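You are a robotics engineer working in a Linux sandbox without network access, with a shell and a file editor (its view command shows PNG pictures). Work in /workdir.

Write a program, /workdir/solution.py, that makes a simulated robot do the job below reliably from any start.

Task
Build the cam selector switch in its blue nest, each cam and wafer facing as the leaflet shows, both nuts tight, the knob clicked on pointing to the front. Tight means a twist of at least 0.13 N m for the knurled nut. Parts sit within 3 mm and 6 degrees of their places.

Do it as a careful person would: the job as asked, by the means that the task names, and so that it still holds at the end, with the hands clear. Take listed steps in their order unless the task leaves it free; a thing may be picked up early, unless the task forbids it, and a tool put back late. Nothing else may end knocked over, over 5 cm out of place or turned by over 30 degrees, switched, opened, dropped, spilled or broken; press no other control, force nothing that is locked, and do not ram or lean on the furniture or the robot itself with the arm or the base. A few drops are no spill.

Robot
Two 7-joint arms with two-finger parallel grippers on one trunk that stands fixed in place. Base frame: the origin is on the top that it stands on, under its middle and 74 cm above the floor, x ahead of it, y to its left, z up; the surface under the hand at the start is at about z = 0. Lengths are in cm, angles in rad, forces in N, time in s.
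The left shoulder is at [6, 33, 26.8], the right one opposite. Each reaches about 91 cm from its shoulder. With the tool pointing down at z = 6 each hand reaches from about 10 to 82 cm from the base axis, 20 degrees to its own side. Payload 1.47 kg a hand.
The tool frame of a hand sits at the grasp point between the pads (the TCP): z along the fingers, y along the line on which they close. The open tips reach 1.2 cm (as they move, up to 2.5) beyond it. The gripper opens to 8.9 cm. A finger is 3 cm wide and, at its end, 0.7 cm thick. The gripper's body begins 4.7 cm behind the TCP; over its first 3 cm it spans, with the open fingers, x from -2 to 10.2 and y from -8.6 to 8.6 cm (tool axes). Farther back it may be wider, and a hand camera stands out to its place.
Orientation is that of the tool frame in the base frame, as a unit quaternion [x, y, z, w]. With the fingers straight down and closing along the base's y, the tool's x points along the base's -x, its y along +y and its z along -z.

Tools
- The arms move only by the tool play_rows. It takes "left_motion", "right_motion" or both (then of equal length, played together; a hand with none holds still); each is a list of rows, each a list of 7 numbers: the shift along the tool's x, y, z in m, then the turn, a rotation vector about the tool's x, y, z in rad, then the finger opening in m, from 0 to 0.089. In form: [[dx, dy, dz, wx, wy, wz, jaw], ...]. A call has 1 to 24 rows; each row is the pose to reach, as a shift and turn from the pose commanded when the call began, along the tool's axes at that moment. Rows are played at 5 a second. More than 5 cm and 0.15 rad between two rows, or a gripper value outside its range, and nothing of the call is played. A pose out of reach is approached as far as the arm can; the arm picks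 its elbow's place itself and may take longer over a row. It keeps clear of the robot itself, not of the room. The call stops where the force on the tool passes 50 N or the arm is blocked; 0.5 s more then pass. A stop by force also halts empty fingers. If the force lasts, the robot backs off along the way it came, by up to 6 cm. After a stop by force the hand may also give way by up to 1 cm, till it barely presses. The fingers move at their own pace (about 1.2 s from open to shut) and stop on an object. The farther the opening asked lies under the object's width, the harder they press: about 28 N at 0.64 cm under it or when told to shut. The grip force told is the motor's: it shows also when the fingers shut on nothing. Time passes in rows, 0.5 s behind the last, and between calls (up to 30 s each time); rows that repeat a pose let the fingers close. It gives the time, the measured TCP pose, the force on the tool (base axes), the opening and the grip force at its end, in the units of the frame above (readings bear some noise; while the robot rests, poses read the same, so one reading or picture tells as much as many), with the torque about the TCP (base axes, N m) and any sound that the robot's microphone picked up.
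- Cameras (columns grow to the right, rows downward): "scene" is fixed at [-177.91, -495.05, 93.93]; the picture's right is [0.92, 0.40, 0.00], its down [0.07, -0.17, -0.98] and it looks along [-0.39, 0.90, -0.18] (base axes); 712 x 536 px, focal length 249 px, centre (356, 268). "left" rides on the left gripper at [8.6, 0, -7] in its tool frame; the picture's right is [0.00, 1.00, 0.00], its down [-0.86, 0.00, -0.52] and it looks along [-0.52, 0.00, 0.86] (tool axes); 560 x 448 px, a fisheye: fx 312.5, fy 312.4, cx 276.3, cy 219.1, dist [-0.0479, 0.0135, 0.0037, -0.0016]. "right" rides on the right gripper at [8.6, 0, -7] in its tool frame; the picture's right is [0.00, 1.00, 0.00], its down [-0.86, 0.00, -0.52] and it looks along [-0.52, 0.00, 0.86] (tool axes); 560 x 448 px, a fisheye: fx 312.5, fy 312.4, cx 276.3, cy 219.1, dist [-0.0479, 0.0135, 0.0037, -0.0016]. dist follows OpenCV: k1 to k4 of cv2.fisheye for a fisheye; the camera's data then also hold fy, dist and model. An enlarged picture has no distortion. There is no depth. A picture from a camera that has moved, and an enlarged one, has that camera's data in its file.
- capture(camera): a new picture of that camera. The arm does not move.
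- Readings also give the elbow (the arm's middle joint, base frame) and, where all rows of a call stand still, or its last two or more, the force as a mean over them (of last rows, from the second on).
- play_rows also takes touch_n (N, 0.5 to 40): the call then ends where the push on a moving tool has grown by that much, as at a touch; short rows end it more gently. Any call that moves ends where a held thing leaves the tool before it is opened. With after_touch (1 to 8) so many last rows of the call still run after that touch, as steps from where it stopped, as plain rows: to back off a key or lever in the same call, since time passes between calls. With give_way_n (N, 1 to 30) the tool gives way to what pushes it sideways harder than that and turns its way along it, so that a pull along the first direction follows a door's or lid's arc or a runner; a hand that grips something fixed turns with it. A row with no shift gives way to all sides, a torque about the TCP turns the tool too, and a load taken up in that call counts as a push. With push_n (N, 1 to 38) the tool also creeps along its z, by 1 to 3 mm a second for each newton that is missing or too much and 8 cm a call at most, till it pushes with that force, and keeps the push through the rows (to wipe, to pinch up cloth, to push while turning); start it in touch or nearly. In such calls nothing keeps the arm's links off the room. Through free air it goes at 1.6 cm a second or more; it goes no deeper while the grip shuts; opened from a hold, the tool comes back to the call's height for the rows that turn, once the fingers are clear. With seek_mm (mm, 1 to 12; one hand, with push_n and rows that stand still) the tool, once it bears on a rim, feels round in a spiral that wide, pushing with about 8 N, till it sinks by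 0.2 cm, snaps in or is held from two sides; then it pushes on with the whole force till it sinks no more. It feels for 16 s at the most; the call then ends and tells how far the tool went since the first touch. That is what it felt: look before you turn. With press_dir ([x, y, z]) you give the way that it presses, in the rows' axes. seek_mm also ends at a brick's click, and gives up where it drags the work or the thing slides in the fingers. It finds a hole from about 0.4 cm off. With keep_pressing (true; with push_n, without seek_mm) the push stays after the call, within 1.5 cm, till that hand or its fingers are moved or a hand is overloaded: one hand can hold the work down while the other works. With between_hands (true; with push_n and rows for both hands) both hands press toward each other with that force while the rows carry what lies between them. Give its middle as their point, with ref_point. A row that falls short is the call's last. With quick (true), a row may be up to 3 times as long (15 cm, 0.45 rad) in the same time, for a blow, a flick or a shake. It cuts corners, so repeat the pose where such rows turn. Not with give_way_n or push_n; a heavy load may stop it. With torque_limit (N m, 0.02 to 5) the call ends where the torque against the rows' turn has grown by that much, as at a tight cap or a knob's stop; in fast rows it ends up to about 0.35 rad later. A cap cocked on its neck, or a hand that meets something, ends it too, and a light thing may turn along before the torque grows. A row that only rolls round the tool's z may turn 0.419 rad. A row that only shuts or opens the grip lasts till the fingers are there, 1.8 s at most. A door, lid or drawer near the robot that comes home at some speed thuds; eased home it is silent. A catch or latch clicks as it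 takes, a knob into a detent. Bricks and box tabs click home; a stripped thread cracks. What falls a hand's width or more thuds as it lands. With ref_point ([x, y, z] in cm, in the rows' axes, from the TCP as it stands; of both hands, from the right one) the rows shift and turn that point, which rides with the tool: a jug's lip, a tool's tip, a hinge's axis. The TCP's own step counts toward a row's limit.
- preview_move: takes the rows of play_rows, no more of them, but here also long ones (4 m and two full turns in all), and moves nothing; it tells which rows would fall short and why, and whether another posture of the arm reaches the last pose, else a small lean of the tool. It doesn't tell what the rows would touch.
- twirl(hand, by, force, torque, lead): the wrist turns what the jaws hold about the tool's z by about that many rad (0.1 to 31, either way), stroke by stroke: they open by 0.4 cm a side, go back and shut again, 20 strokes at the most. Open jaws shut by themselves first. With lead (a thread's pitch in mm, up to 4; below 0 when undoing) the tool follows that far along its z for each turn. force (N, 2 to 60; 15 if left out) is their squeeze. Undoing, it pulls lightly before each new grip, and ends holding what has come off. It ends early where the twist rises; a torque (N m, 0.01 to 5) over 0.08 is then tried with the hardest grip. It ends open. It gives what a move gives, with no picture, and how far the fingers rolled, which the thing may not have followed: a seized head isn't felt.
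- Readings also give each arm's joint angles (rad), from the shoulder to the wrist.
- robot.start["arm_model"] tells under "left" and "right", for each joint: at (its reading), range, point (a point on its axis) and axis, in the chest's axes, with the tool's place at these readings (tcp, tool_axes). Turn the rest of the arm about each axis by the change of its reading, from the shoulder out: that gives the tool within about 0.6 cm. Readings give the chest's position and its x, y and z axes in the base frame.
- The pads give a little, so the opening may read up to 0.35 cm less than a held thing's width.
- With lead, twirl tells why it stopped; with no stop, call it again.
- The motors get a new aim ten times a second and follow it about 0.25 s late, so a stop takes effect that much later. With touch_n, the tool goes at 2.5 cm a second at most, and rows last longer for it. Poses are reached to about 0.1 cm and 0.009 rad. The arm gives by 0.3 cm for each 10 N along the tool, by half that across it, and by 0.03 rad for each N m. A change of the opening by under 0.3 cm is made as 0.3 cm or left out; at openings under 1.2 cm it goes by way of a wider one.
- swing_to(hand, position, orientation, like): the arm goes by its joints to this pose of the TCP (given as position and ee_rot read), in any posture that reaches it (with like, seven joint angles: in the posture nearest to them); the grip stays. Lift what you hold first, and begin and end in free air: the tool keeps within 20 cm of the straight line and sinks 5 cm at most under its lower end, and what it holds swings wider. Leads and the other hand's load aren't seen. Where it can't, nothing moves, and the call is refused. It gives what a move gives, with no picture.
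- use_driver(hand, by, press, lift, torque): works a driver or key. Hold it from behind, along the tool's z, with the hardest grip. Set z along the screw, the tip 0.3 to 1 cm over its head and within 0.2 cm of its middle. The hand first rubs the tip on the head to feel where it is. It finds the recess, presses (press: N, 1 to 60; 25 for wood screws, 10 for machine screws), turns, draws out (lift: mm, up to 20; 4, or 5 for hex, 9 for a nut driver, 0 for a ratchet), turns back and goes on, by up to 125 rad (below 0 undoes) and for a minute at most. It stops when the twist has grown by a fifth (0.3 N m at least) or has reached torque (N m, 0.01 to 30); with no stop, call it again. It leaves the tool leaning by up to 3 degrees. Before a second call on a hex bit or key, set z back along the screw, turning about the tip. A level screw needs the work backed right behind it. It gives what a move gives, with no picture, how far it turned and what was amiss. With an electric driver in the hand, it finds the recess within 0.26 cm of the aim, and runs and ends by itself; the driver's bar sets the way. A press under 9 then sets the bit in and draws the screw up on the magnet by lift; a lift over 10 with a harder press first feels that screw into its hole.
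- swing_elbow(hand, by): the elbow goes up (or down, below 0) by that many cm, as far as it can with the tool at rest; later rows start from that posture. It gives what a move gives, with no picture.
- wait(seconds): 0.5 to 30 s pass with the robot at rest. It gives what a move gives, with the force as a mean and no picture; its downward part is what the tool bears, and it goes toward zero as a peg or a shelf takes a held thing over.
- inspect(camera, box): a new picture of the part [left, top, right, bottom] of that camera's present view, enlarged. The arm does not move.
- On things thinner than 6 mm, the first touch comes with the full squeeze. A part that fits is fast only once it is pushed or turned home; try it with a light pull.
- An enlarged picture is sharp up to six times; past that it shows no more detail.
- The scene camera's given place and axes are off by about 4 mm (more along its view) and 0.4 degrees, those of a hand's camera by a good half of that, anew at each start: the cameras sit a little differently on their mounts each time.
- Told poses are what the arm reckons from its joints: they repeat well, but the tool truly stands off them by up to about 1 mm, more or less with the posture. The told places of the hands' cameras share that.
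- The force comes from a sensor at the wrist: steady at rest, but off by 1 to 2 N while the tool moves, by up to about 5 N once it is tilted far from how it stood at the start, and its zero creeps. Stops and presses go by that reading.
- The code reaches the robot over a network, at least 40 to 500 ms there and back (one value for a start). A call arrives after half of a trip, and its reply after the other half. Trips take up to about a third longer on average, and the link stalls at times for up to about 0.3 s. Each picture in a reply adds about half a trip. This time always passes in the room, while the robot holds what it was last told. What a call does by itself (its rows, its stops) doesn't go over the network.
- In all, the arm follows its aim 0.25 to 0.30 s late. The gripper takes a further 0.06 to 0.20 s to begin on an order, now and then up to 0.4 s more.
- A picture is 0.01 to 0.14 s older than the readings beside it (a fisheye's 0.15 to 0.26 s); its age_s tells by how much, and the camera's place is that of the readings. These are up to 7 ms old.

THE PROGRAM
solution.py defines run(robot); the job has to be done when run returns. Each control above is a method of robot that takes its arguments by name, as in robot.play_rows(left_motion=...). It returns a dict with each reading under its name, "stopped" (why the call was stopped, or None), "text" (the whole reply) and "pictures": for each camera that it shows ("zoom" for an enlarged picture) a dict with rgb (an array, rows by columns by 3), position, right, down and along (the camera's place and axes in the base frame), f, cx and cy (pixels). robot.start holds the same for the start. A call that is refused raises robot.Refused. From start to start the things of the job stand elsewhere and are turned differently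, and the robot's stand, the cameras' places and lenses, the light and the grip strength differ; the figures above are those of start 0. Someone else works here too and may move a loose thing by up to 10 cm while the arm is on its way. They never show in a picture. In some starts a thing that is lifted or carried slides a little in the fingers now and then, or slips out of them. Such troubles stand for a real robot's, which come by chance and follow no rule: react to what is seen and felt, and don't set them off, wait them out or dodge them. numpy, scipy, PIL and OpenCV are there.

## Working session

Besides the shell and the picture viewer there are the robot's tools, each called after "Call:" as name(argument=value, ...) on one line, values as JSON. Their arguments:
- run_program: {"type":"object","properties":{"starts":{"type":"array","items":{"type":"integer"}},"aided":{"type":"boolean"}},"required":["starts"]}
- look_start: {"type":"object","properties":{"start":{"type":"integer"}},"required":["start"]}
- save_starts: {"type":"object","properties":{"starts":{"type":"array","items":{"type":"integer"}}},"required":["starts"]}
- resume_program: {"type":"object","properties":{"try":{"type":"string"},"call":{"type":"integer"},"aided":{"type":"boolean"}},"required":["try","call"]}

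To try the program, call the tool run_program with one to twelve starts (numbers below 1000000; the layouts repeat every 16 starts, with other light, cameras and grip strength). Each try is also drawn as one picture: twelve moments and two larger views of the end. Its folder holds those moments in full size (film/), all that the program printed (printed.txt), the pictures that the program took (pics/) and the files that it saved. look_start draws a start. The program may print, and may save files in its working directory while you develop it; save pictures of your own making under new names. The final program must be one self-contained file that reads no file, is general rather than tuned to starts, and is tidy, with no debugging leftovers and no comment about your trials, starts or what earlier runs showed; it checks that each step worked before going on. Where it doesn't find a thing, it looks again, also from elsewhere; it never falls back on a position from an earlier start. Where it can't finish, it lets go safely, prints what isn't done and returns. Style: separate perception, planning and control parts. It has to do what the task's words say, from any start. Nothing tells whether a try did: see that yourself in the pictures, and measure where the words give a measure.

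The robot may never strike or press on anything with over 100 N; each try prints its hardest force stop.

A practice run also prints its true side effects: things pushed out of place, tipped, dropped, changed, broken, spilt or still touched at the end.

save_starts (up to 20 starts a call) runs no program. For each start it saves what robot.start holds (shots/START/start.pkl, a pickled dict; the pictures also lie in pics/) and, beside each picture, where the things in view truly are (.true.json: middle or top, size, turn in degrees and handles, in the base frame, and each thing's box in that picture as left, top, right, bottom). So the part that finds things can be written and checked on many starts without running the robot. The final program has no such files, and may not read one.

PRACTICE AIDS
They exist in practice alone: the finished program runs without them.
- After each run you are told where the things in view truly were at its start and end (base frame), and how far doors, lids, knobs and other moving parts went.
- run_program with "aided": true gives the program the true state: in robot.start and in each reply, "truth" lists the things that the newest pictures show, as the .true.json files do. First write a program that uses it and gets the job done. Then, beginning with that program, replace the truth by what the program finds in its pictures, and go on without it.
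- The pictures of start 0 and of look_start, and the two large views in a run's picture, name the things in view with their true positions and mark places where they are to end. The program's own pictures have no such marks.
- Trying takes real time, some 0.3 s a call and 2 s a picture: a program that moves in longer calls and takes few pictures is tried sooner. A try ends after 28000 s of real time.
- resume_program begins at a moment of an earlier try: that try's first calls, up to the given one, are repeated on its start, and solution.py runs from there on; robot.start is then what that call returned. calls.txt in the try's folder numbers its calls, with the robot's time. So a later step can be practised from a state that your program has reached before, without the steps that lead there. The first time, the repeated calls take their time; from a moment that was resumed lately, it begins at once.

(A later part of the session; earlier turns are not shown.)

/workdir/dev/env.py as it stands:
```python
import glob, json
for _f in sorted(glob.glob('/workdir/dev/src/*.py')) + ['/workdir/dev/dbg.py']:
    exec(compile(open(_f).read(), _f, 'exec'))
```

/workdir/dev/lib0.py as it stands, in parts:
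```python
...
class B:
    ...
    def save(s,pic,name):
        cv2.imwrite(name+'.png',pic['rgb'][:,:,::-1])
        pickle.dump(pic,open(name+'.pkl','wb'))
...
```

View /tmp/a.png

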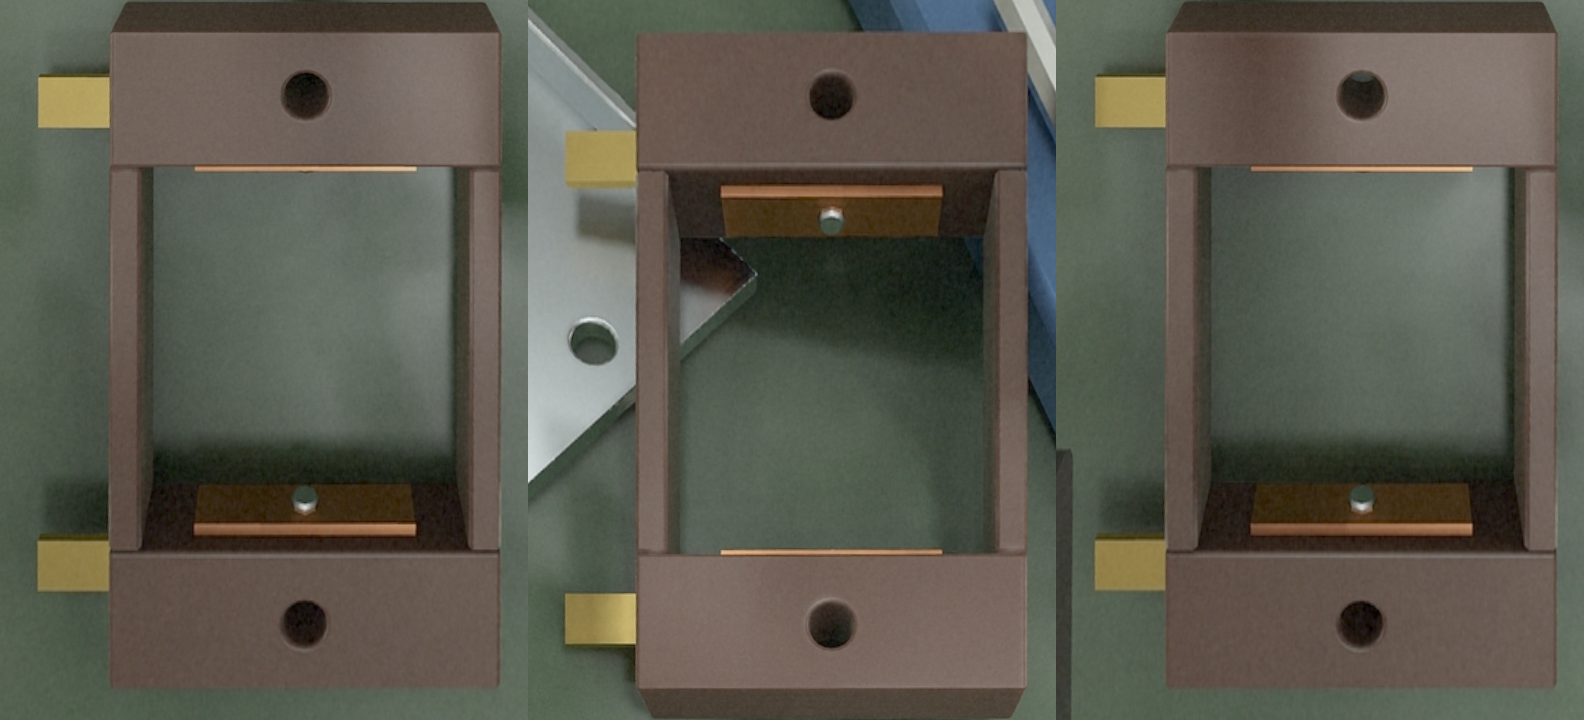

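Call:
run_program(starts=[140,141,142,143,144,145,146,147,150,151,152,153])

```text
start 140: the program ran to its end; ended at 855 s after 553 calls; force stops 0; side effects: none; picture: runs/061_start140/film.png
truly, at the start (base frame, cm): oven thermostat middle [18.0, -1.3, 5.1], turned 17.0 degrees; red switch cam middle [29.0, -21.6, 0.5], turned -104.0 degrees; contact wafer middle [21.3, 22.2, 0.5], turned -99.0 degrees; yellow switch cam middle [29.2, -39.9, 0.5], turned 19.0 degrees; contact wafer middle [36.3, 16.1, 0.5], turned 40.0 degrees; blue switch cam middle [18.4, -38.6, 0.5], turned -94.0 degrees; contact wafer middle [22.1, 40.1, 0.5], turned 7.0 degrees; green switch cam middle [29.3, -32.6, 0.5], turned -7.0 degrees; contact wafer middle [33.4, 35.0, 0.5], turned -112.0 degrees; selector front plate middle [15.1, -19.1, 0.7], turned 144.0 degrees; knurled nut middle [39.5, -9.5, 0.6], turned -20.0 degrees; knurled nut middle [37.9, -17.0, 0.6], turned -75.0 degrees; selector knob middle [33.4, -46.4, 1.0], turned -115.0 degrees; selector switch leaflet middle [58.1, -10.0, 13.3], turned -96.0 degrees
truly, at the end (base frame, cm): oven thermostat middle [30.7, -3.0, 6.3], turned -92.0 degrees; red switch cam middle [30.2, -3.0, 4.6], turned 178.0 degrees; contact wafer middle [30.0, -3.0, 5.7], turned -92.0 degrees; yellow switch cam middle [30.5, -2.6, 5.7], turned 88.0 degrees; contact wafer middle [30.0, -3.0, 4.6], turned -92.0 degrees; blue switch cam middle [30.9, -3.0, 6.7], turned -2.0 degrees; contact wafer middle [30.0, -3.0, 7.9], turned -92.0 degrees; green switch cam middle [30.5, -3.3, 7.8], turned -92.0 degrees; contact wafer middle [30.0, -2.9, 6.8], turned -92.0 degrees; selector front plate middle [30.6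, -3.0, 9.2], turned 88.0 degrees; knurled nut middle [30.6, 0.3, 9.3], turned -127.0 degrees; knurled nut middle [30.4, -6.3, 9.3], turned -8.0 degrees; selector knob middle [30.5, -3.0, 11.1], turned -92.0 degrees
The switch is built.

start 141: the program ran to its end; ended at 1000 s after 537 calls; force stops 0; side effects: none; picture: runs/061_start141/film.png
truly, at the start (base frame, cm): oven thermostat middle [31.4, 13.9, 5.1], turned 33.0 degrees; red switch cam middle [19.1, -28.0, 0.5], turned -40.0 degrees; contact wafer middle [10.2, 15.2, 0.5], turned -114.0 degrees; yellow switch cam middle [37.8, -24.8, 0.5], turned -6.0 degrees; contact wafer middle [34.5, 26.0, 0.5], turned -129.0 degrees; blue switch cam middle [16.6, -36.1, 0.5], turned -95.0 degrees; contact wafer middle [24.3, 41.8, 0.5], turned 64.0 degrees; green switch cam middle [31.3, -22.3, 0.5], turned 54.0 degrees; contact wafer middle [39.7, 38.3, 0.5], turned 118.0 degrees; selector front plate middle [18.6, -7.3, 0.7], turned 14.0 degrees; knurled nut middle [37.6, -13.7, 0.6], turned 58.0 degrees; knurled nut middle [42.7, -14.7, 0.6], turned -77.0 degrees; selector knob middle [28.5, -44.4, 1.0], turned 122.0 degrees; selector switch leaflet middle [59.7, 2.0, 13.3], turned -86.0 degrees
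truly, at the end (base frame, cm): oven thermostat middle [30.7, -3.0, 6.3], turned -92.0 degrees; red switch cam middle [30.2, -3.0, 4.6], turned 178.0 degrees; contact wafer middle [30.0, -3.0, 4.6], turned -92.0 degrees; yellow switch cam middle [30.5, -2.6, 5.7], turned 87.0 degrees; contact wafer middle [30.0, -2.9, 5.7], turned -92.0 degrees; blue switch cam middle [30.8, -3.0, 6.7], turned -2.0 degrees; contact wafer middle [30.0, -3.0, 7.9], turned -92.0 degrees; green switch cam middle [30.5, -3.4, 7.8], turned -92.0 degrees; contact wafer middle [30.0, -3.0, 6.8], turned -92.0 degrees; selector front plate middle [30.5, -3.0, 9.2], turned 88.0 degrees; knurled nut middle [30.6, 0.3, 9.3], turned 134.0 degrees; knurled nut middle [30.4, -6.3, 9.3], turned -9.0 degrees; selector knob middle [30.5, -3.0, 11.1], turned -92.0 degrees
The switch is built.

start 142: the program ran to its end; ended at 945 s after 592 calls; force stops 0; side effects: none; picture: runs/061_start142/film.png
truly, at the start (base frame, cm): oven thermostat middle [16.5, 5.5, 5.1], turned -144.0 degrees; red switch cam middle [16.5, -30.0, 0.5], turned -35.0 degrees; contact wafer middle [17.6, 19.8, 0.5], turned -106.0 degrees; yellow switch cam middle [29.6, -39.4, 0.5], turned 73.0 degrees; contact wafer middle [33.7, 15.3, 0.5], turned -87.0 degrees; blue switch cam middle [18.3, -41.6, 0.5], turned -92.0 degrees; contact wafer middle [22.5, 35.9, 0.5], turned -83.0 degrees; green switch cam middle [20.3, -35.9, 0.5], turned 49.0 degrees; contact wafer middle [34.5, 34.3, 0.5], turned -59.0 degrees; selector front plate middle [36.0, -29.0, 0.7], turned -3.0 degrees; knurled nut middle [38.4, -18.1, 0.6], turned -59.0 degrees; knurled nut middle [24.2, -18.2, 0.6], turned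 -62.0 degrees; selector knob middle [26.9, -45.6, 1.0], turned 81.0 degrees; selector switch leaflet middle [53.2, -7.8, 13.3], turned -85.0 degrees
truly, at the end (base frame, cm): oven thermostat middle [25.7, -8.0, 6.3], turned -92.0 degrees; red switch cam middle [25.1, -7.9, 4.6], turned 178.0 degrees; contact wafer middle [25.0, -7.9, 5.7], turned -92.0 degrees; yellow switch cam middle [25.5, -7.6, 5.7], turned 88.0 degrees; contact wafer middle [25.0, -7.9, 4.6], turned -92.0 degrees; contact wafer middle [25.0, -7.9, 7.9], turned -92.0 degrees; green switch cam middle [25.5, -8.3, 7.8], turned -94.0 degrees; contact wafer middle [25.0, -7.9, 6.8], turned -92.0 degrees; selector front plate middle [25.5, -8.0, 9.2], turned 88.0 degrees; knurled nut middle [25.4, -11.3, 9.3], turned 4.0 degrees; knurled nut middle [25.6, -4.7, 9.3], turned -84.0 degrees; selector knob middle [25.5, -8.0, 11.1], turned -91.0 degrees
The switch is built.

start 143: the program ran to its end; ended at 1170 s after 742 calls; force stops 0; side effects: none; picture: runs/061_start143/film.png
truly, at the start (base frame, cm): oven thermostat middle [28.0, 10.7, 5.1], turned -66.0 degrees; red switch cam middle [17.3, -18.1, 0.5], turned 57.0 degrees; contact wafer middle [17.1, 14.7, 0.5], turned -106.0 degrees; yellow switch cam middle [42.1, -21.5, 0.5], turned -86.0 degrees; contact wafer middle [31.9, 26.2, 0.5], turned -96.0 degrees; blue switch cam middle [26.7, -35.0, 0.5], turned -99.0 degrees; contact wafer middle [19.5, 27.0, 0.5], turned -85.0 degrees; green switch cam middle [31.1, -22.0, 0.5], turned 79.0 degrees; contact wafer middle [52.0, 28.0, 0.5], turned -90.0 degrees; selector front plate middle [17.0, -11.1, 0.7], turned 177.0 degrees; knurled nut middle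 [44.4, -5.7, 0.6], turned 173.0 degrees; knurled nut middle [36.7, -21.8, 0.6], turned -99.0 degrees; selector knob middle [23.5, -48.4, 1.0], turned 96.0 degrees; selector switch leaflet middle [59.0, -0.9, 13.3], turned -92.0 degrees
truly, at the end (base frame, cm): oven thermostat middle [30.7, -3.0, 6.3], turned -92.0 degrees; red switch cam middle [30.2, -3.0, 4.6], turned 178.0 degrees; contact wafer middle [30.0, -3.0, 4.6], turned -92.0 degrees; yellow switch cam middle [30.5, -2.6, 5.7], turned 88.0 degrees; contact wafer middle [30.0, -3.0, 5.7], turned -93.0 degrees; blue switch cam middle [30.9, -3.0, 6.7], turned -2.0 degrees; contact wafer middle [30.0, -2.9, 7.9], turned -92.0 degrees; contact wafer middle [30.0, -3.0, 6.8], turned -92.0 degrees; selector front plate middle [30.5, -3.0, 9.2], turned -92.0 degrees; knurled nut middle [30.6, 0.3, 9.3], turned -115.0 degrees; knurled nut middle [30.4, -6.3, 9.3], turned -32.0 degrees; selector knob middle [30.5, -3.0, 11.1], turned -92.0 degrees
Trying again: the red cam slipped out of the fingers.
Trying again: the wafer is not at its seat.
The switch is built.

start 144: the program ran to its end; ended at 866 s after 541 calls; force stops 0; side effects: none; picture: runs/061_start144/film.png
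truly, at the start (base frame, cm): oven thermostat middle [14.8, -2.4, 5.1], turned -31.0 degrees; red switch cam middle [31.9, -17.7, 0.5], turned 26.0 degrees; contact wafer middle [15.1, 20.1, 0.5], turned -85.0 degrees; yellow switch cam middle [35.0, -32.6, 0.5], turned -46.0 degrees; contact wafer middle [41.6, 20.5, 0.5], turned -60.0 degrees; blue switch cam middle [19.3, -32.1, 0.5], turned -85.0 degrees; contact wafer middle [25.4, 42.2, 0.5], turned -139.0 degrees; green switch cam middle [30.4, -26.4, 0.5], turned -168.0 degrees; contact wafer middle [44.8, 40.4, 0.5], turned -109.0 degrees; selector front plate middle [29.9, 13.3, 0.7], turned 180.0 degrees; knurled nut middle [21.5, -13.0, 0.6], turned -128.0 degrees; knurled nut middle [44.2, -19.5, 0.6], turned -96.0 degrees; selector knob middle [25.1, -43.4, 1.0], turned 48.0 degrees; selector switch leaflet middle [60.2, -8.8, 13.3], turned -90.0 degrees
truly, at the end (base frame, cm): oven thermostat middle [30.7, -3.0, 6.3], turned -92.0 degrees; red switch cam middle [30.1, -3.0, 4.6], turned 178.0 degrees; contact wafer middle [30.0, -3.0, 5.7], turned -92.0 degrees; yellow switch cam middle [30.5, -2.7, 5.7], turned 88.0 degrees; contact wafer middle [30.0, -2.9, 4.6], turned -92.0 degrees; blue switch cam middle [30.8, -3.0, 6.7], turned -2.0 degrees; contact wafer middle [30.0, -2.9, 6.8], turned -92.0 degrees; green switch cam middle [30.5, -3.4, 7.8], turned -93.0 degrees; contact wafer middle [30.0, -2.9, 7.9], turned -92.0 degrees; selector front plate middle [30.5, -3.0, 9.2], turned 88.0 degrees; knurled nut middle [30.6, 0.3, 9.3], turned -53.0 degrees; knurled nut middle [30.4, -6.3, 9.3], turned -122.0 degrees; selector knob middle [30.5, -3.0, 11.1], turned -92.0 degrees
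The switch is built.

start 145: the program ran to its end; ended at 1016 s after 571 calls; force stops 0; side effects: none; picture: runs/061_start145/film.png
truly, at the start (base frame, cm): oven thermostat middle [14.0, -7.8, 5.1], turned -141.0 degrees; red switch cam middle [20.7, -24.2, 0.5], turned -13.0 degrees; contact wafer middle [24.0, 7.6, 0.5], turned -95.0 degrees; yellow switch cam middle [33.4, -43.7, 0.5], turned 171.0 degrees; contact wafer middle [34.2, 6.3, 0.5], turned -101.0 degrees; blue switch cam middle [13.2, -45.5, 0.5], turned -79.0 degrees; contact wafer middle [22.1, 20.2, 0.5], turned -112.0 degrees; green switch cam middle [27.5, -41.1, 0.5], turned 52.0 degrees; contact wafer middle [37.3, 23.2, 0.5], turned -82.0 degrees; selector front plate middle [42.4, -16.9, 0.7], turned -68.0 degrees; knurled nut middle [34.5, -25.7, 0.6], turned -108.0 degrees; knurled nut middle [26.4, -35.1, 0.6], turned -128.0 degrees; selector knob middle [41.0, -53.7, 1.0], turned -118.0 degrees; selector switch leaflet middle [59.8, -20.7, 13.3], turned -94.0 degrees
truly, at the end (base frame, cm): oven thermostat middle [30.7, -13.0, 6.3], turned -92.0 degrees; red switch cam middle [30.2, -13.0, 4.6], turned 178.0 degrees; contact wafer middle [30.0, -12.9, 5.7], turned -92.0 degrees; yellow switch cam middle [30.5, -12.6, 5.7], turned 88.0 degrees; contact wafer middle [30.0, -12.9, 4.6], turned -92.0 degrees; contact wafer middle [30.0, -12.9, 6.8], turned -93.0 degrees; green switch cam middle [30.5, -13.3, 7.8], turned -92.0 degrees; contact wafer middle [30.0, -12.9, 7.9], turned -92.0 degrees; selector front plate middle [30.5, -12.9, 9.2], turned -92.0 degrees; knurled nut middle [30.6, -9.7, 9.3], turned -32.0 degrees; knurled nut middle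 [30.4, -16.3, 9.3], turned -58.0 degrees; selector knob middle [30.5, -13.0, 11.1], turned -92.0 degrees
Trying again: the wafer is not where it was seen.
The switch is built.

start 146: the program ran to its end; ended at 1076 s after 556 calls; force stops 0; side effects: none; picture: runs/061_start146/film.png
truly, at the start (base frame, cm): oven thermostat middle [30.6, -2.1, 5.1], turned 80.0 degrees; red switch cam middle [15.1, -32.4, 0.5], turned -84.0 degrees; contact wafer middle [13.4, 4.2, 0.5], turned -171.0 degrees; yellow switch cam middle [37.8, -41.4, 0.5], turned 5.0 degrees; contact wafer middle [32.7, 11.6, 0.5], turned -115.0 degrees; blue switch cam middle [16.9, -38.4, 0.5], turned -56.0 degrees; contact wafer middle [18.8, 19.9, 0.5], turned -107.0 degrees; green switch cam middle [19.8, -44.0, 0.5], turned -82.0 degrees; contact wafer middle [51.3, 22.1, 0.5], turned -49.0 degrees; selector front plate middle [14.4, -17.0, 0.7], turned -105.0 degrees; knurled nut middle [42.7, -26.8, 0.6], turned -58.0 degrees; knurled nut middle [35.9, -33.7, 0.6], turned -64.0 degrees; selector knob middle [18.3, -62.0, 1.0], turned 64.0 degrees; selector switch leaflet middle [60.1, -24.7, 13.3], turned -92.0 degrees
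truly, at the end (base frame, cm): oven thermostat middle [30.7, -18.0, 6.3], turned -92.0 degrees; red switch cam middle [30.1, -17.9, 4.6], turned 179.0 degrees; contact wafer middle [30.0, -18.0, 4.6], turned -92.0 degrees; yellow switch cam middle [30.5, -17.6, 5.7], turned 88.0 degrees; contact wafer middle [30.0, -18.0, 5.7], turned -92.0 degrees; contact wafer middle [30.0, -17.9, 6.8], turned -92.0 degrees; contact wafer middle [30.0, -18.0, 7.9], turned -92.0 degrees; selector front plate middle [30.5, -18.0, 9.2], turned -92.0 degrees; knurled nut middle [30.6, -14.7, 9.3], turned 13.0 degrees; knurled nut middle [30.4, -21.3, 9.3], turned 2.0 degrees; selector knob middle [30.5, -18.0, 11.1], turned -92.0 degrees
The switch is built.

start 147: the program ran to its end; ended at 944 s after 686 calls; force stops 0; side effects: none; picture: runs/061_start147/film.png
truly, at the start (base frame, cm): oven thermostat middle [18.5, -6.3, 5.1], turned 55.0 degrees; red switch cam middle [14.4, -28.1, 0.5], turned -38.0 degrees; contact wafer middle [19.1, 6.0, 0.5], turned 117.0 degrees; yellow switch cam middle [40.5, -43.1, 0.5], turned -36.0 degrees; contact wafer middle [30.8, 10.0, 0.5], turned -102.0 degrees; blue switch cam middle [14.8, -35.6, 0.5], turned 83.0 degrees; contact wafer middle [13.7, 18.3, 0.5], turned 51.0 degrees; green switch cam middle [22.3, -39.0, 0.5], turned 104.0 degrees; contact wafer middle [53.4, 22.7, 0.5], turned -120.0 degrees; selector front plate middle [36.4, -2.7, 1.3], turned 83.0 degrees; knurled nut middle [21.7, -24.2, 0.6], turned -91.0 degrees; knurled nut middle [29.6, -32.0, 0.6], turned -127.0 degrees; selector knob middle [41.4, -49.9, 1.0], turned 76.0 degrees; selector switch leaflet middle [59.2, -23.2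, 13.3], turned -84.0 degrees
truly, at the end (base frame, cm): oven thermostat middle [30.7, -13.0, 6.3], turned -92.0 degrees; red switch cam middle [30.1, -12.9, 4.6], turned 178.0 degrees; contact wafer middle [30.0, -12.9, 4.6], turned -92.0 degrees; yellow switch cam middle [30.5, -12.6, 5.7], turned 88.0 degrees; contact wafer middle [30.0, -12.9, 5.7], turned -92.0 degrees; blue switch cam middle [30.8, -13.0, 6.7], turned -2.0 degrees; contact wafer middle [30.0, -12.9, 6.8], turned -92.0 degrees; contact wafer middle [30.0, -13.0, 7.9], turned -92.0 degrees; selector front plate middle [30.5, -13.0, 9.2], turned 88.0 degrees; knurled nut middle [30.4, -16.3, 9.3], turned -27.0 degrees; knurled nut middle [30.6, -9.7, 9.3], turned 126.0 degrees; selector knob middle [30.5, -13.0, 11.1], turned -92.0 degrees
Trying again: the wafer slipped out of the fingers.
The switch is built.

start 150: the program ran to its end; ended at 1090 s after 689 calls; force stops 0; side effects: none; picture: runs/061_start150/film.png
truly, at the start (base frame, cm): oven thermostat middle [27.5, 6.0, 5.1], turned -99.0 degrees; red switch cam middle [8.8, -25.2, 0.5], turned -56.0 degrees; contact wafer middle [12.0, 19.9, 0.5], turned -82.0 degrees; yellow switch cam middle [29.0, -41.5, 0.5], turned -95.0 degrees; contact wafer middle [26.2, 20.6, 0.5], turned -94.0 degrees; blue switch cam middle [19.5, -38.0, 0.5], turned -74.0 degrees; contact wafer middle [23.8, 31.4, 0.5], turned -83.0 degrees; green switch cam middle [21.0, -19.1, 0.5], turned -7.0 degrees; contact wafer middle [38.2, 33.7, 0.5], turned -62.0 degrees; selector front plate middle [11.3, -5.8, 0.7], turned 99.0 degrees; knurled nut middle [37.4, -10.1, 0.6], turned -76.0 degrees; knurled nut middle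 [33.2, -27.3, 0.6], turned -66.0 degrees; selector knob middle [16.2, -47.4, 1.0], turned -109.0 degrees; selector switch leaflet middle [52.7, -5.2, 13.3], turned -85.0 degrees
truly, at the end (base frame, cm): oven thermostat middle [25.7, -8.0, 6.3], turned -92.0 degrees; red switch cam middle [25.2, -7.9, 4.6], turned 178.0 degrees; contact wafer middle [25.0, -7.9, 6.8], turned -92.0 degrees; yellow switch cam middle [25.5, -7.6, 5.7], turned 88.0 degrees; contact wafer middle [25.0, -7.9, 4.6], turned -92.0 degrees; blue switch cam middle [25.8, -8.0, 6.7], turned -2.0 degrees; contact wafer middle [25.0, -7.9, 7.9], turned -92.0 degrees; green switch cam middle [25.5, -8.3, 7.8], turned -92.0 degrees; contact wafer middle [25.0, -7.9, 5.7], turned -92.0 degrees; selector front plate middle [25.6, -7.9, 9.2], turned 88.0 degrees; knurled nut middle [25.6, -4.7, 9.3], turned 82.0 degrees; knurled nut middle [25.4, -11.3, 9.3], turned -3.0 degrees; selector knob middle [25.5, -8.0, 11.1], turned -92.0 degrees
Trying again: the right arm did not get to the red cam.
Trying again: the wafer slipped out of the fingers.
Trying again: the plate could not be lined up.
The switch is built.

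start 151: the program ran to its end; ended at 759 s after 512 calls; force stops 0; side effects: none; picture: runs/061_start151/film.png
truly, at the start (base frame, cm): oven thermostat middle [27.3, -1.2, 5.1], turned -120.0 degrees; red switch cam middle [19.0, -43.6, 0.5], turned -69.0 degrees; contact wafer middle [15.7, 3.9, 0.5], turned -93.0 degrees; yellow switch cam middle [36.5, -53.3, 0.5], turned -49.0 degrees; contact wafer middle [40.1, 6.7, 0.5], turned 1.0 degrees; blue switch cam middle [20.1, -50.6, 0.5], turned -66.0 degrees; contact wafer middle [27.6, 13.6, 0.5], turned -124.0 degrees; green switch cam middle [42.7, -41.2, 0.5], turned 45.0 degrees; contact wafer middle [43.4, 18.9, 0.5], turned -122.0 degrees; selector front plate middle [18.6, -59.2, 0.7], turned 52.0 degrees; knurled nut middle [30.5, -35.0, 0.6], turned -98.0 degrees; knurled nut middle [34.9, -33.1, 0.6], turned -69.0 degrees; selector knob middle [35.3, -64.6, 1.0], turned 151.0 degrees; selector switch leaflet middle [58.1, -20.7, 13.3], turned -86.0 degrees
truly, at the end (base frame, cm): oven thermostat middle [30.7, -18.0, 6.3], turned -92.0 degrees; contact wafer middle [30.0, -17.9, 4.6], turned -92.0 degrees; yellow switch cam middle [30.5, -17.6, 5.7], turned 88.0 degrees; contact wafer middle [30.0, -17.9, 5.7], turned -92.0 degrees; contact wafer middle [30.0, -18.0, 6.8], turned -92.0 degrees; green switch cam middle [30.5, -18.3, 7.8], turned -92.0 degrees; contact wafer middle [30.0, -17.9, 7.9], turned -92.0 degrees; selector front plate middle [30.5, -18.0, 9.2], turned 88.0 degrees; knurled nut middle [30.4, -21.3, 9.3], turned -121.0 degrees; knurled nut middle [30.6, -14.7, 9.3], turned 5.0 degrees; selector knob middle [30.5, -18.0, 11.1], turned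 -92.0 degrees
The switch is built.

start 152: the program ran to its end; ended at 914 s after 591 calls; force stops 0; side effects: none; picture: runs/061_start152/film.png
truly, at the start (base frame, cm): oven thermostat middle [10.0, -17.9, 5.1], turned 17.0 degrees; red switch cam middle [16.8, -39.0, 0.5], turned -55.0 degrees; contact wafer middle [13.8, 4.6, 0.5], turned -73.0 degrees; yellow switch cam middle [33.0, -40.8, 0.5], turned -22.0 degrees; contact wafer middle [28.5, 6.2, 0.5], turned -130.0 degrees; blue switch cam middle [22.2, -49.8, 0.5], turned -122.0 degrees; contact wafer middle [15.9, 15.2, 0.5], turned 163.0 degrees; green switch cam middle [35.0, -46.0, 0.5], turned 97.0 degrees; contact wafer middle [34.9, 19.9, 0.5], turned -119.0 degrees; selector front plate middle [38.1, -54.3, 0.7], turned -42.0 degrees; knurled nut middle [25.2, -29.0, 0.6], turned -153.0 degrees; knurled nut middle [33.3, -35.7, 0.6], turned -118.0 degrees; selector knob middle [25.4, -56.3, 1.0], turned -107.0 degrees; selector switch leaflet middle [51.8, -12.8, 13.3], turned -104.0 degrees
truly, at the end (base frame, cm): oven thermostat middle [25.7, -18.0, 6.3], turned -92.0 degrees; contact wafer middle [25.0, -18.0, 5.7], turned -92.0 degrees; yellow switch cam middle [25.5, -17.6, 5.7], turned 88.0 degrees; contact wafer middle [25.0, -17.9, 4.6], turned -92.0 degrees; contact wafer middle [25.0, -17.9, 6.8], turned -92.0 degrees; green switch cam middle [25.5, -18.3, 7.8], turned -93.0 degrees; contact wafer middle [25.0, -17.9, 7.9], turned -92.0 degrees; selector front plate middle [25.5, -18.0, 9.2], turned 88.0 degrees; knurled nut middle [25.6, -14.7, 9.3], turned -83.0 degrees; knurled nut middle [25.4, -21.3, 9.3], turned -143.0 degrees; selector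 knob middle [25.5, -18.0, 11.1], turned -92.0 degrees
The switch is built.

start 153: the program ran to its end; ended at 1119 s after 685 calls; force stops 0; side effects: none; picture: runs/061_start153/film.png
truly, at the start (base frame, cm): oven thermostat middle [11.4, -8.5, 5.1], turned 171.0 degrees; red switch cam middle [12.9, -19.8, 0.5], turned -64.0 degrees; contact wafer middle [18.1, 23.8, 0.5], turned -100.0 degrees; yellow switch cam middle [26.9, -39.2, 0.5], turned -42.0 degrees; contact wafer middle [44.2, 26.5, 0.5], turned -45.0 degrees; blue switch cam middle [21.4, -22.4, 0.5], turned -140.0 degrees; contact wafer middle [21.5, 39.3, 0.5], turned -68.0 degrees; green switch cam middle [32.7, -28.8, 0.5], turned 59.0 degrees; contact wafer middle [33.7, 41.3, 0.5], turned -78.0 degrees; selector front plate middle [30.3, -23.4, 1.7], turned -56.0 degrees; knurled nut middle [34.6, -12.4, 0.6], turned -96.0 degrees; selector knob middle [32.9, -45.2, 1.0], turned -142.0 degrees; selector switch leaflet middle [48.4, -8.2, 13.3], turned -86.0 degrees
truly, at the end (base frame, cm): oven thermostat middle [30.7, -3.0, 6.3], turned -92.0 degrees; contact wafer middle [30.0, -3.0, 5.7], turned -92.0 degrees; contact wafer middle [30.0, -3.0, 4.6], turned -92.0 degrees; contact wafer middle [30.0, -2.9, 7.9], turned -92.0 degrees; contact wafer middle [30.0, -2.9, 6.8], turned -92.0 degrees; selector front plate middle [30.5, -3.0, 9.2], turned -92.0 degrees; knurled nut middle [30.6, 0.3, 9.3], turned 155.0 degrees; knurled nut middle [30.4, -6.3, 9.3], turned -91.0 degrees; selector knob middle [30.5, -3.0, 11.1], turned -92.0 degrees
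Trying again: the wafer is not where it was seen.
Trying again: the nut did not come between the fingers.
The switch is built.
```

```bash
cd /workdir; nproc
run() { python3 dev/replay.py 061_start$1 $2 $3 90 999 > /tmp/rep_$1.txt 2>&1; }
run 142 25.5 -8 & run 143 30.5 -3 & run 145 30.5 -13 & run 146 30.5 -18 & wait
run 147 30.5 -13 & run 151 30.5 -18 & run 152 25.5 -18 & run 153 30.5 -3 & wait
for s in 142 143 145 146 147 151 152 153; do echo "== $s"; grep '|' /tmp/rep_$s.txt | cut -c1-150; done
```

```text
2
== 142
166 toolz 15.0 base -90.1 (0.99) nest -92.0 (0.00) | red cam 1.9 (0.96)
196 toolz 15.0 base -89.9 (0.92) nest -92.0 (0.00) | yellow cam 0.8 (0.80)
213 toolz 16.0 base -90.0 (0.80) nest -90.2 (0.71) | red cam 2.3 (0.93)
221 toolz 15.0 base -90.2 (0.86) nest -90.5 (0.71) | yellow cam 1.5 (0.95) | blue cam -6.9 (0.75)
238 toolz 15.0 base -89.7 (0.79) nest -90.4 (0.77) | yellow cam 3.0 (0.74) | blue cam -0.2 (0.74)
247 toolz 15.0 base -89.7 (0.73) nest -90.1 (0.83) | yellow cam 1.7 (0.95)
250 toolz 15.0 base -90.2 (0.77) nest -90.7 (0.57) | yellow cam 1.7 (0.99) | green cam 3.1 (0.73)
287 toolz 16.0 base -89.5 (0.71) nest -89.8 (0.49) | yellow cam 2.3 (0.94)
294 toolz 15.0 base -89.6 (0.78) nest -89.9 (0.49) | yellow cam 1.0 (0.80) | blue cam 1.8 (0.97) | green cam 6.8 (0.78)
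325 toolz 14.9 base -90.0 (0.79) nest -90.0 (0.55) | blue cam 2.0 (0.99)
364 toolz 16.1 base -89.9 (0.68) nest -90.3 (0.81) | blue cam 1.7 (0.95)
372 toolz 15.0 base -89.9 (0.80) nest -90.1 (0.78) | red cam 3.6 (0.91) | yellow cam 2.0 (0.82) | blue cam 2.8 (0.85) | green cam 0.2 (0.96)
416 toolz 15.0 base -89.5 (0.71) nest -90.3 (0.77) | blue cam 2.5 (0.78) | green cam 0.5 (0.91)
419 toolz 15.0 base -90.3 (0.94) nest -89.9 (0.71) | red cam -0.3 (0.79) | yellow cam 1.5 (0.81) | blue cam -1.9 (0.90) | green cam 1.0 (0.80)
621 toolz 15.0 base -92.0 (0.81) nest -92.4 (0.61) | yellow cam 0.2 (0.87) | blue cam -3.0 (0.82) | green cam -1.9 (0.84)
642 toolz 15.5 base -92.6 (0.63) nest -91.5 (0.52) | red cam -1.1 (0.75) | yellow cam 0.3 (0.73) | blue cam -4.6 (0.79) | green cam -3.7 (0.83)
== 143
275 toolz 15.0 base -89.9 (0.99) nest -92.0 (0.00) | red cam 2.0 (0.93)
301 toolz 15.0 base -90.0 (0.73) nest -89.9 (0.77) | red cam 1.7 (0.92)
304 toolz 15.0 base -89.9 (0.88) nest -92.0 (0.00) | red cam 1.6 (0.99)
322 toolz 15.9 base -90.4 (0.68) nest -90.1 (0.62) | red cam 2.3 (0.90)
329 toolz 15.0 base -89.7 (0.83) nest -91.2 (0.49) | yellow cam 2.2 (0.90)
354 toolz 15.0 base -89.8 (0.77) nest -89.9 (0.73) | yellow cam 2.5 (0.88)
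358 toolz 15.0 base -90.0 (0.82) nest -92.0 (0.00) | yellow cam 2.4 (0.90)
378 toolz 16.0 base -89.0 (0.70) nest -89.5 (0.74) | red cam 3.6 (0.73) | yellow cam 3.0 (0.93)
385 toolz 15.0 base -90.1 (0.83) nest -89.5 (0.70) | yellow cam 2.4 (0.85) | blue cam 2.1 (0.79) | green cam -5.5 (0.76)
404 toolz 15.7 base -89.3 (0.76) nest -89.4 (0.75) | blue cam 2.8 (0.82)
426 toolz 20.0 base -89.3 (0.77) nest -89.5 (0.87) | blue cam 2.9 (0.96)
429 toolz 20.0 base -89.1 (0.80) nest -89.5 (0.78) | blue cam 2.8 (0.87)
432 toolz 20.0 base -89.1 (0.68) nest -89.6 (0.86) | yellow cam -1.7 (0.77) | blue cam 3.0 (0.91)
495 toolz 15.0 base -89.2 (0.72) nest -89.4 (0.79) | red cam 4.1 (0.74) | blue cam 2.6 (0.95)
498 toolz 15.0 base -89.2 (0.92) nest -92.1 (0.90) | red cam 3.3 (0.83) | yellow cam 1.4 (0.78) | blue cam 2.5 (1.00) | green cam 10.0 (0.79)
515 toolz 15.9 base -89.5 (0.75) nest -89.7 (0.82) | blue cam 3.1 (0.97)
522 toolz 15.0 base -89.5 (0.84) nest -89.6 (0.81) | red cam 8.7 (0.83) | yellow cam 2.9 (0.82) | blue cam 2.5 (0.84) | green cam 3.0 (0.99)
569 toolz 15.0 base -89.6 (0.57) nest -90.1 (0.73) | blue cam 1.8 (0.78) | green cam 3.1 (0.89)
572 toolz 15.0 base -90.3 (0.70) nest -89.7 (0.40) | blue cam 1.3 (0.82) | green cam 2.8 (0.91)
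592 toolz 15.7 base -95.4 (0.62) nest -93.0 (0.62) | green cam 1.0 (0.72)
== 145
164 toolz 15.0 base -90.1 (0.99) nest -91.3 (0.00) | red cam 2.0 (0.94)
216 toolz 15.0 base -89.9 (0.72) nest -90.1 (0.80) | red cam 2.7 (0.94)
219 toolz 15.0 base -90.0 (0.91) nest -92.0 (0.00) | yellow cam 1.7 (0.79)
237 toolz 15.7 base -89.8 (0.72) nest -90.4 (0.77) | red cam 1.6 (0.94)
245 toolz 15.0 base -89.6 (0.85) nest -90.1 (0.59) | yellow cam 2.5 (0.95)
271 toolz 15.0 base -90.2 (0.79) nest -90.3 (0.82) | yellow cam 2.2 (0.93)
274 toolz 15.0 base -90.1 (0.90) nest -92.0 (0.00) | red cam 2.7 (0.77) | yellow cam 2.2 (0.92)
310 toolz 15.9 base -90.1 (0.64) nest -90.4 (0.76) | yellow cam 2.3 (0.94)
318 toolz 15.0 base -89.7 (0.68) nest -90.0 (0.63) | red cam 0.8 (0.73) | yellow cam 3.8 (0.77) | blue cam 1.8 (0.95) | green cam 9.0 (0.77)
335 toolz 15.0 base -90.3 (0.68) nest -90.4 (0.77) | yellow cam 4.3 (0.77) | blue cam 1.7 (0.96)
343 toolz 15.0 base -90.3 (0.64) nest -90.2 (0.78) | blue cam 1.7 (0.95) | green cam 2.2 (0.80)
346 toolz 15.0 base -92.8 (0.71) nest -90.3 (0.65) | yellow cam 3.5 (0.80) | blue cam 1.6 (0.95) | green cam 5.3 (0.81)
363 toolz 16.2 base -90.6 (0.64) nest -89.6 (0.80) | green cam -5.8 (0.76)
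371 toolz 15.0 base -90.6 (0.78) nest -91.3 (0.53) | red cam 1.1 (0.77) | yellow cam 6.5 (0.85) | blue cam 1.1 (0.73) | green cam 1.4 (0.97)
396 toolz 15.0 base -90.1 (0.65) nest -90.4 (0.74) | blue cam 2.1 (0.81) | green cam 1.6 (0.90)
399 toolz 15.0 base -90.0 (0.81) nest -90.5 (0.62) | red cam 2.1 (0.80) | yellow cam 1.7 (0.75) | blue cam 1.9 (0.88) | green cam 1.5 (0.96)
606 toolz 15.0 base -93.1 (0.50) nest -91.8 (0.62) | green cam 0.5 (0.73)
621 toolz 15.8 base -91.6 (0.44) nest -91.7 (0.53) | blue cam -1.5 (0.77)
== 146
172 toolz 15.0 base -90.1 (0.98) nest -91.8 (0.00) | red cam 2.5 (0.92)
199 toolz 15.0 base -90.3 (0.73) nest -89.9 (0.79) | red cam 2.2 (0.91)
202 toolz 15.0 base -90.3 (0.86) nest -92.0 (0.00) | red cam 2.2 (0.93)
219 toolz 15.7 base -90.2 (0.68) nest -89.8 (0.67) | red cam 1.7 (0.92)
227 toolz 15.0 base -89.9 (0.75) nest -90.0 (0.92) | yellow cam 2.0 (0.93)
255 toolz 15.0 base -90.2 (0.69) nest -89.9 (0.76) | yellow cam 1.9 (0.81)
258 toolz 15.0 base -90.3 (0.80) nest -92.0 (0.00) | yellow cam 1.9 (0.89)
295 toolz 15.9 base -90.3 (0.62) nest -89.9 (0.75) | yellow cam 1.9 (0.91)
302 toolz 15.0 base -90.4 (0.63) nest -91.1 (0.35) | blue cam 2.1 (0.93)
319 toolz 15.1 base -90.2 (0.61) nest -90.0 (0.69) | blue cam 2.0 (0.95)
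328 toolz 15.0 base -90.1 (0.52) nest -89.8 (0.74) | blue cam 2.1 (0.92)
331 toolz 15.0 base -90.0 (0.63) nest -90.4 (0.49) | blue cam 2.0 (0.95)
367 toolz 15.9 base -90.0 (0.61) nest -89.6 (0.62) | blue cam 1.2 (0.91)
374 toolz 15.0 base -89.6 (0.60) nest -90.0 (0.74) | green cam 2.0 (0.92)
403 toolz 14.9 base -90.1 (0.61) nest -89.9 (0.76) | blue cam 1.8 (0.80) | green cam 2.1 (0.89)
406 toolz 14.9 base -90.1 (0.76) nest -90.5 (0.57) | blue cam 2.2 (0.81) | green cam 1.8 (0.96)
423 toolz 15.7 base -90.1 (0.48) nest -90.0 (0.79) | blue cam 1.9 (0.79)
== 147
164 toolz 15.0 base -90.1 (0.98) nest -92.0 (0.00) | red cam 2.0 (0.97)
192 toolz 15.0 base -90.0 (0.73) nest -90.1 (0.69) | red cam 2.5 (0.94)
195 toolz 15.0 base -90.1 (0.90) nest -92.0 (0.00) | red cam 2.5 (0.97)
212 toolz 15.8 base -90.4 (0.75) nest -90.2 (0.64) | red cam 2.2 (0.89)
220 toolz 15.0 base -90.2 (0.79) nest -92.0 (0.00) | red cam 2.1 (0.75)
248 toolz 15.0 base -89.9 (0.78) nest -90.1 (0.82) | yellow cam 1.6 (0.89)
251 toolz 15.0 base -89.9 (0.87) nest -92.0 (0.00) | red cam 1.2 (0.78) | green cam 6.0 (0.75)
333 toolz 15.8 base -90.3 (0.58) nest -90.8 (0.52) | red cam 0.7 (0.77)
341 toolz 15.1 base -90.0 (0.70) nest -90.1 (0.61) | yellow cam -0.7 (0.85) | blue cam 2.8 (0.73)
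399 toolz 15.2 base -90.4 (0.66) nest -90.1 (0.74) | yellow cam 4.1 (0.83) | blue cam 2.0 (0.88)
401 toolz 15.5 base -90.0 (0.61) nest -89.9 (0.75) | yellow cam 4.0 (0.79) | blue cam 1.9 (0.91)
410 toolz 15.0 base -90.0 (0.65) nest -90.1 (0.82) | yellow cam 4.0 (0.74) | blue cam 2.4 (0.91)
413 toolz 15.0 base -89.9 (0.89) nest -90.6 (0.90) | yellow cam 5.3 (0.86) | blue cam 2.7 (0.78)
449 toolz 16.0 base -90.2 (0.69) nest -90.7 (0.69) | blue cam 2.4 (0.95)
456 toolz 15.0 base -90.0 (0.80) nest -89.7 (0.82) | yellow cam 1.8 (0.73) | blue cam 2.7 (0.78) | green cam 2.7 (0.94)
720 toolz 15.0 base -92.9 (0.57) nest -91.7 (0.51) | yellow cam 5.8 (0.77) | blue cam -3.1 (0.74)
735 toolz 15.9 base -93.3 (0.61) nest -93.2 (0.40) | green cam -0.4 (0.72)
== 151
161 toolz 15.0 base -90.4 (0.99) nest -92.0 (0.00) | red cam 1.7 (0.88)
188 toolz 15.0 base -90.4 (0.75) nest -90.3 (0.80) | red cam 1.4 (0.90)
192 toolz 15.0 base -90.4 (0.88) nest -92.0 (0.00) | red cam 1.2 (0.93)
209 toolz 15.8 base -90.3 (0.69) nest -90.4 (0.58) | red cam 0.9 (0.92)
217 toolz 15.0 base -89.2 (0.77) nest -90.4 (0.91) | yellow cam 1.8 (0.89)
243 toolz 15.0 base -90.0 (0.66) nest -90.3 (0.77) | yellow cam 2.0 (0.81)
246 toolz 15.0 base -90.1 (0.82) nest -92.0 (0.00) | red cam 0.7 (0.72) | yellow cam 1.8 (0.89)
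263 toolz 16.1 base -89.9 (0.67) nest -91.3 (0.60) | yellow cam 1.9 (0.90)
271 toolz 15.0 base -90.3 (0.60) nest -90.3 (0.43) | yellow cam 2.6 (0.77) | blue cam 2.4 (0.93)
299 toolz 15.0 base -90.1 (0.64) nest -90.3 (0.81) | blue cam 2.7 (0.97)
302 toolz 15.0 base -90.1 (0.75) nest -90.7 (0.71) | blue cam 2.7 (0.98)
319 toolz 15.8 base -90.0 (0.53) nest -90.0 (0.81) | blue cam 2.1 (0.89)
326 toolz 15.0 base -90.2 (0.71) nest -91.0 (0.53) | green cam 1.8 (0.94)
352 toolz 14.9 base -90.1 (0.59) nest -90.4 (0.73) | blue cam 2.4 (0.75) | green cam 1.8 (0.87)
355 toolz 14.9 base -90.1 (0.65) nest -90.6 (0.63) | blue cam 2.5 (0.76) | green cam 1.8 (0.90)
== 152
188 toolz 15.0 base -90.0 (0.99) nest -90.2 (0.58) | red cam 2.1 (0.91)
217 toolz 14.9 base -89.8 (0.69) nest -89.7 (0.81) | red cam 2.9 (0.92)
220 toolz 14.9 base -89.8 (0.86) nest -92.0 (0.00) | red cam 2.7 (0.93)
240 toolz 16.1 base -90.0 (0.73) nest -90.1 (0.68) | red cam 2.5 (0.86)
247 toolz 15.0 base -90.4 (0.74) nest -88.9 (0.55) | yellow cam 1.4 (0.91)
276 toolz 14.9 base -89.9 (0.72) nest -89.7 (0.76) | yellow cam 1.9 (0.84)
279 toolz 14.9 base -90.0 (0.86) nest -89.8 (0.73) | yellow cam 2.0 (0.90)
332 toolz 15.0 base -89.8 (0.63) nest -90.1 (0.86) | blue cam 2.4 (0.97)
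335 toolz 15.0 base -89.8 (0.74) nest -90.5 (0.54) | blue cam 2.3 (0.98)
353 toolz 16.0 base -90.0 (0.52) nest -90.7 (0.73) | blue cam 2.4 (0.90)
360 toolz 15.0 base -89.9 (0.56) nest -89.9 (0.70) | blue cam 1.6 (0.73) | green cam 1.1 (0.91)
388 toolz 14.9 base -89.5 (0.62) nest -89.9 (0.73) | blue cam 1.3 (0.74) | green cam 1.9 (0.86)
392 toolz 14.9 base -89.2 (0.75) nest -89.9 (0.55) | blue cam 1.9 (0.77) | green cam 1.9 (0.90)
== 153
161 toolz 14.9 base -90.2 (0.99) nest -92.0 (0.00) | red cam 1.7 (0.96)
190 toolz 14.9 base -90.3 (0.71) nest -90.1 (0.80) | red cam 1.9 (0.89)
193 toolz 14.9 base -90.3 (0.90) nest -92.0 (0.00) | red cam 1.8 (0.93)
221 toolz 14.9 base -90.6 (0.83) nest -92.1 (0.67) | green cam -0.0 (0.73)
267 toolz 14.9 base -90.3 (0.85) nest -90.5 (0.79) | red cam 1.5 (0.73)
276 toolz 14.9 base -89.8 (0.71) nest -90.0 (0.67) | yellow cam 2.6 (0.96)
279 toolz 14.9 base -89.7 (0.81) nest -90.7 (0.78) | red cam 1.7 (0.76) | yellow cam 4.8 (0.73) | blue cam 4.4 (0.74) | green cam 2.4 (0.77)
300 toolz 15.8 base -89.9 (0.62) nest -90.2 (0.64) | yellow cam 2.5 (0.90)
308 toolz 14.9 base -90.0 (0.63) nest -90.4 (0.49) | yellow cam 2.7 (0.81) | blue cam 1.7 (0.88)
333 toolz 14.9 base -89.9 (0.73) nest -90.4 (0.79) | blue cam 2.2 (0.96)
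337 toolz 14.9 base -89.9 (0.89) nest -89.6 (0.69) | blue cam 2.3 (0.97)
356 toolz 16.1 base -89.8 (0.68) nest -90.7 (0.80) | blue cam 2.6 (0.92)
363 toolz 14.9 base -89.9 (0.73) nest -90.5 (0.70) | blue cam 2.9 (0.77) | green cam 2.6 (0.95)
407 toolz 14.9 base -89.8 (0.59) nest -90.3 (0.77) | green cam 3.8 (0.85)
410 toolz 15.0 base -90.5 (0.82) nest -89.6 (0.58) | red cam 1.0 (0.76) | blue cam 2.2 (0.82) | green cam 2.7 (0.93)
721 toolz 14.9 base -90.3 (0.59) nest -92.6 (0.57) | yellow cam -0.5 (0.77) | blue cam -0.0 (0.72) | green cam 4.5 (0.76)
736 toolz 15.7 base -90.4 (0.62) nest -88.8 (0.47) | yellow cam -0.4 (0.78) | blue cam 4.5 (0.83) | green cam -2.7 (0.80)
```

View /workdir/runs/061_start153/film.png

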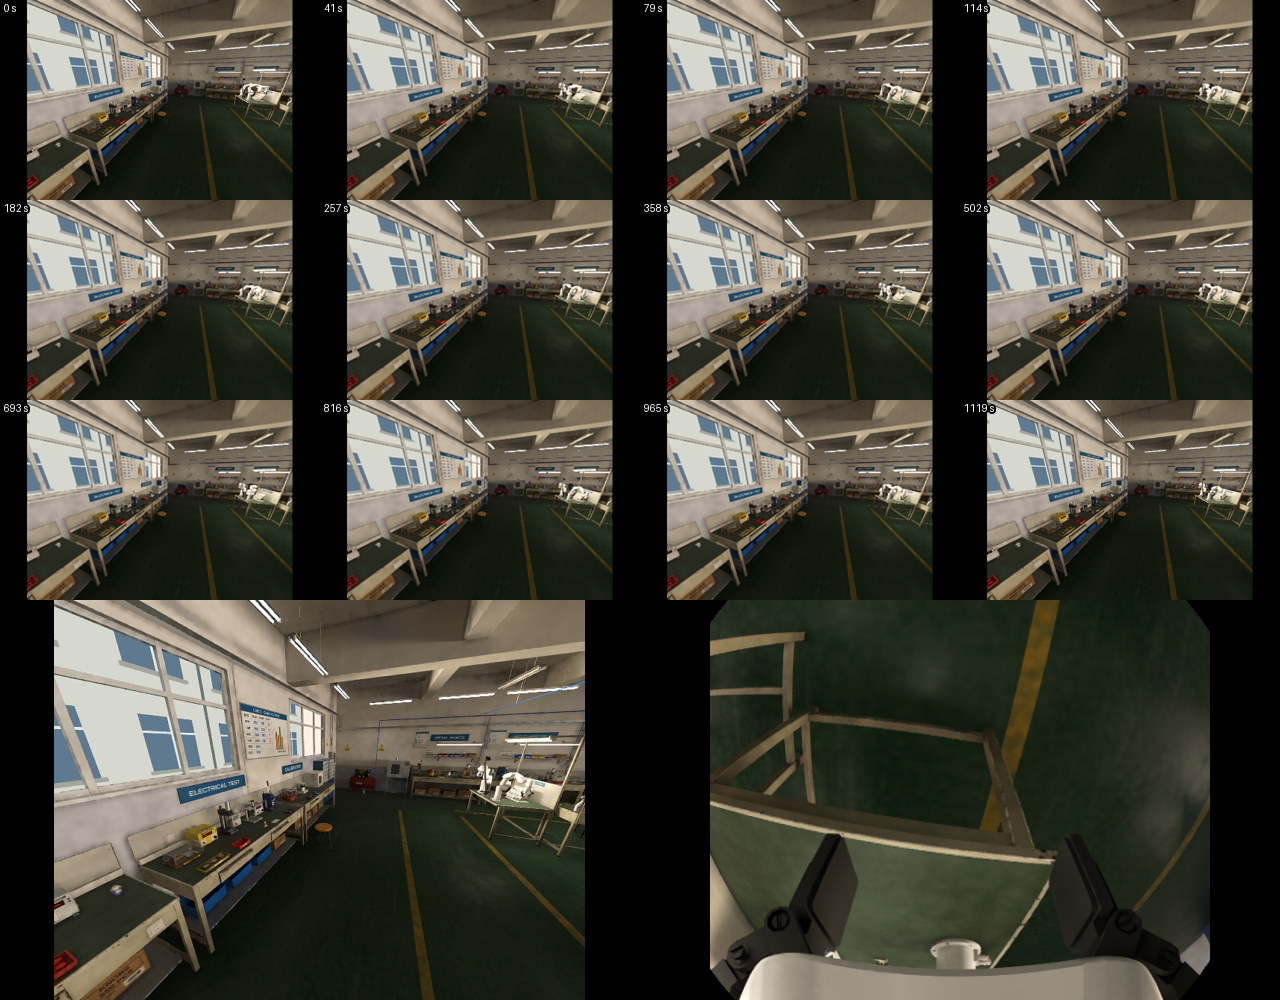

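```bash
cd /workdir; python3 - <<'EOF'
import glob
from PIL import Image, ImageDraw
W=380; S=[140,141,142,143,144,145,146,147,150,151,152,153]
im=Image.new('RGB',(W*4,W*3))
for i,s in enumerate(S):
    f=sorted(glob.glob(f'runs/061_start{s}/pics/*_zoom.png'))[-1]
    a=Image.open(f).convert('RGB'); a.thumbnail((W,W)); ImageDraw.Draw(a).text((5,5),str(s),fill='yellow'); im.paste(a,(i%4*W,i//4*W))
im.save('/tmp/end.png')
EOF
for s in 143 147 150 153; do echo "== $s"; ls runs/061_start$s/pics | grep png | sed 's/.png//; s/_zoom//' | tr '\n' ' '; echo; done; grep -il "thud\|crack" runs/061_start*/calls.txt; head -3 runs/061_start143/calls.txt | cut -c1-250
```

```text
== 143
000_left 000_right 000_scene 005_left 008_left 012_left 016_left 022_right 026_right 029_right 033_right 040 043 047 051 055 067 070 074 078 082 090 101 109 116 127 140 153_right 156_right 159_right 163 166 169 175 187 195_right 198_right 201_right 205 208 211 217 228 235_right 238_right 242_right 245 248 251 257 267 275 281 292 301 304 310 322 329 335 346 354 358 367 378 385 391 404 407_left 410_left 413_left 416 419 422 426 429 432 437 448 455_left 458_left 461_left 464 467 471 476 486 495 498 504 515 522 532 542 550 561 569 572 581 592 600 606 616 667 673 684 751 759 770 777 792 
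== 147
000_left 000_right 000_scene 006_left 009_left 013_left 017_left 023_right 027_right 030_right 034_right 041 044 048 052 056 068 071 075 079 083 091 104 112 119 131 144 156 164 171 183 192 195 202 212 220 227 237 248 251 258 314 322 333 341 350 363_left 366_left 369_left 372 376 379 388 399 401 410 413 419 430 438 449 456 465 476 484 487 494 504 512 519 529 596 602 612 623 633 695 702 713 720 735 
== 150
000_left 000_right 000_scene 006_left 009_left 013_left 017_left 023_right 027_right 030_right 034_right 041 045 048 053 056 068 072 075 080 084 091 103 111 125 138 149 161 169 175 186 195 198 205 217 225 233 244 253 256 265 275 284 295 302 309 319 328 338 347 350 360 370 381 393 400 406 417 425 435_right 439_right 442_right 447 450 453 462 472 481 484 490 500 502 504 506 510 518 523 533 542 548 559 609 615 626 682 688 698 706 717 724 741 
== 153
000_left 000_right 000_scene 006_left 009_left 013_left 017_left 023_right 027_right 030_right 034_right 041 044 048 053 056 068 072 075 080 083 091 103 111 118 129 142 153 161 170 181 190 193 202 213 221 230 233_left 236_left 239_left 242 246 249 257 267 276 279 289 300 308 314 325 333 337 344 356 363 369 380 388 399 407 410 419 429 437 444 455 510 517 525_right 528_right 531_right 534 538 541 544 547 550 553 556 560 563 566 569 573_right 576_right 579_right 582_right 587_left 590_left 593_left 596_left 599 603 606 611 621 695 704 714 721 736 
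1 4.5 s swing_to
2 7.6 s swing_to
3 8.4 s play_rows
```

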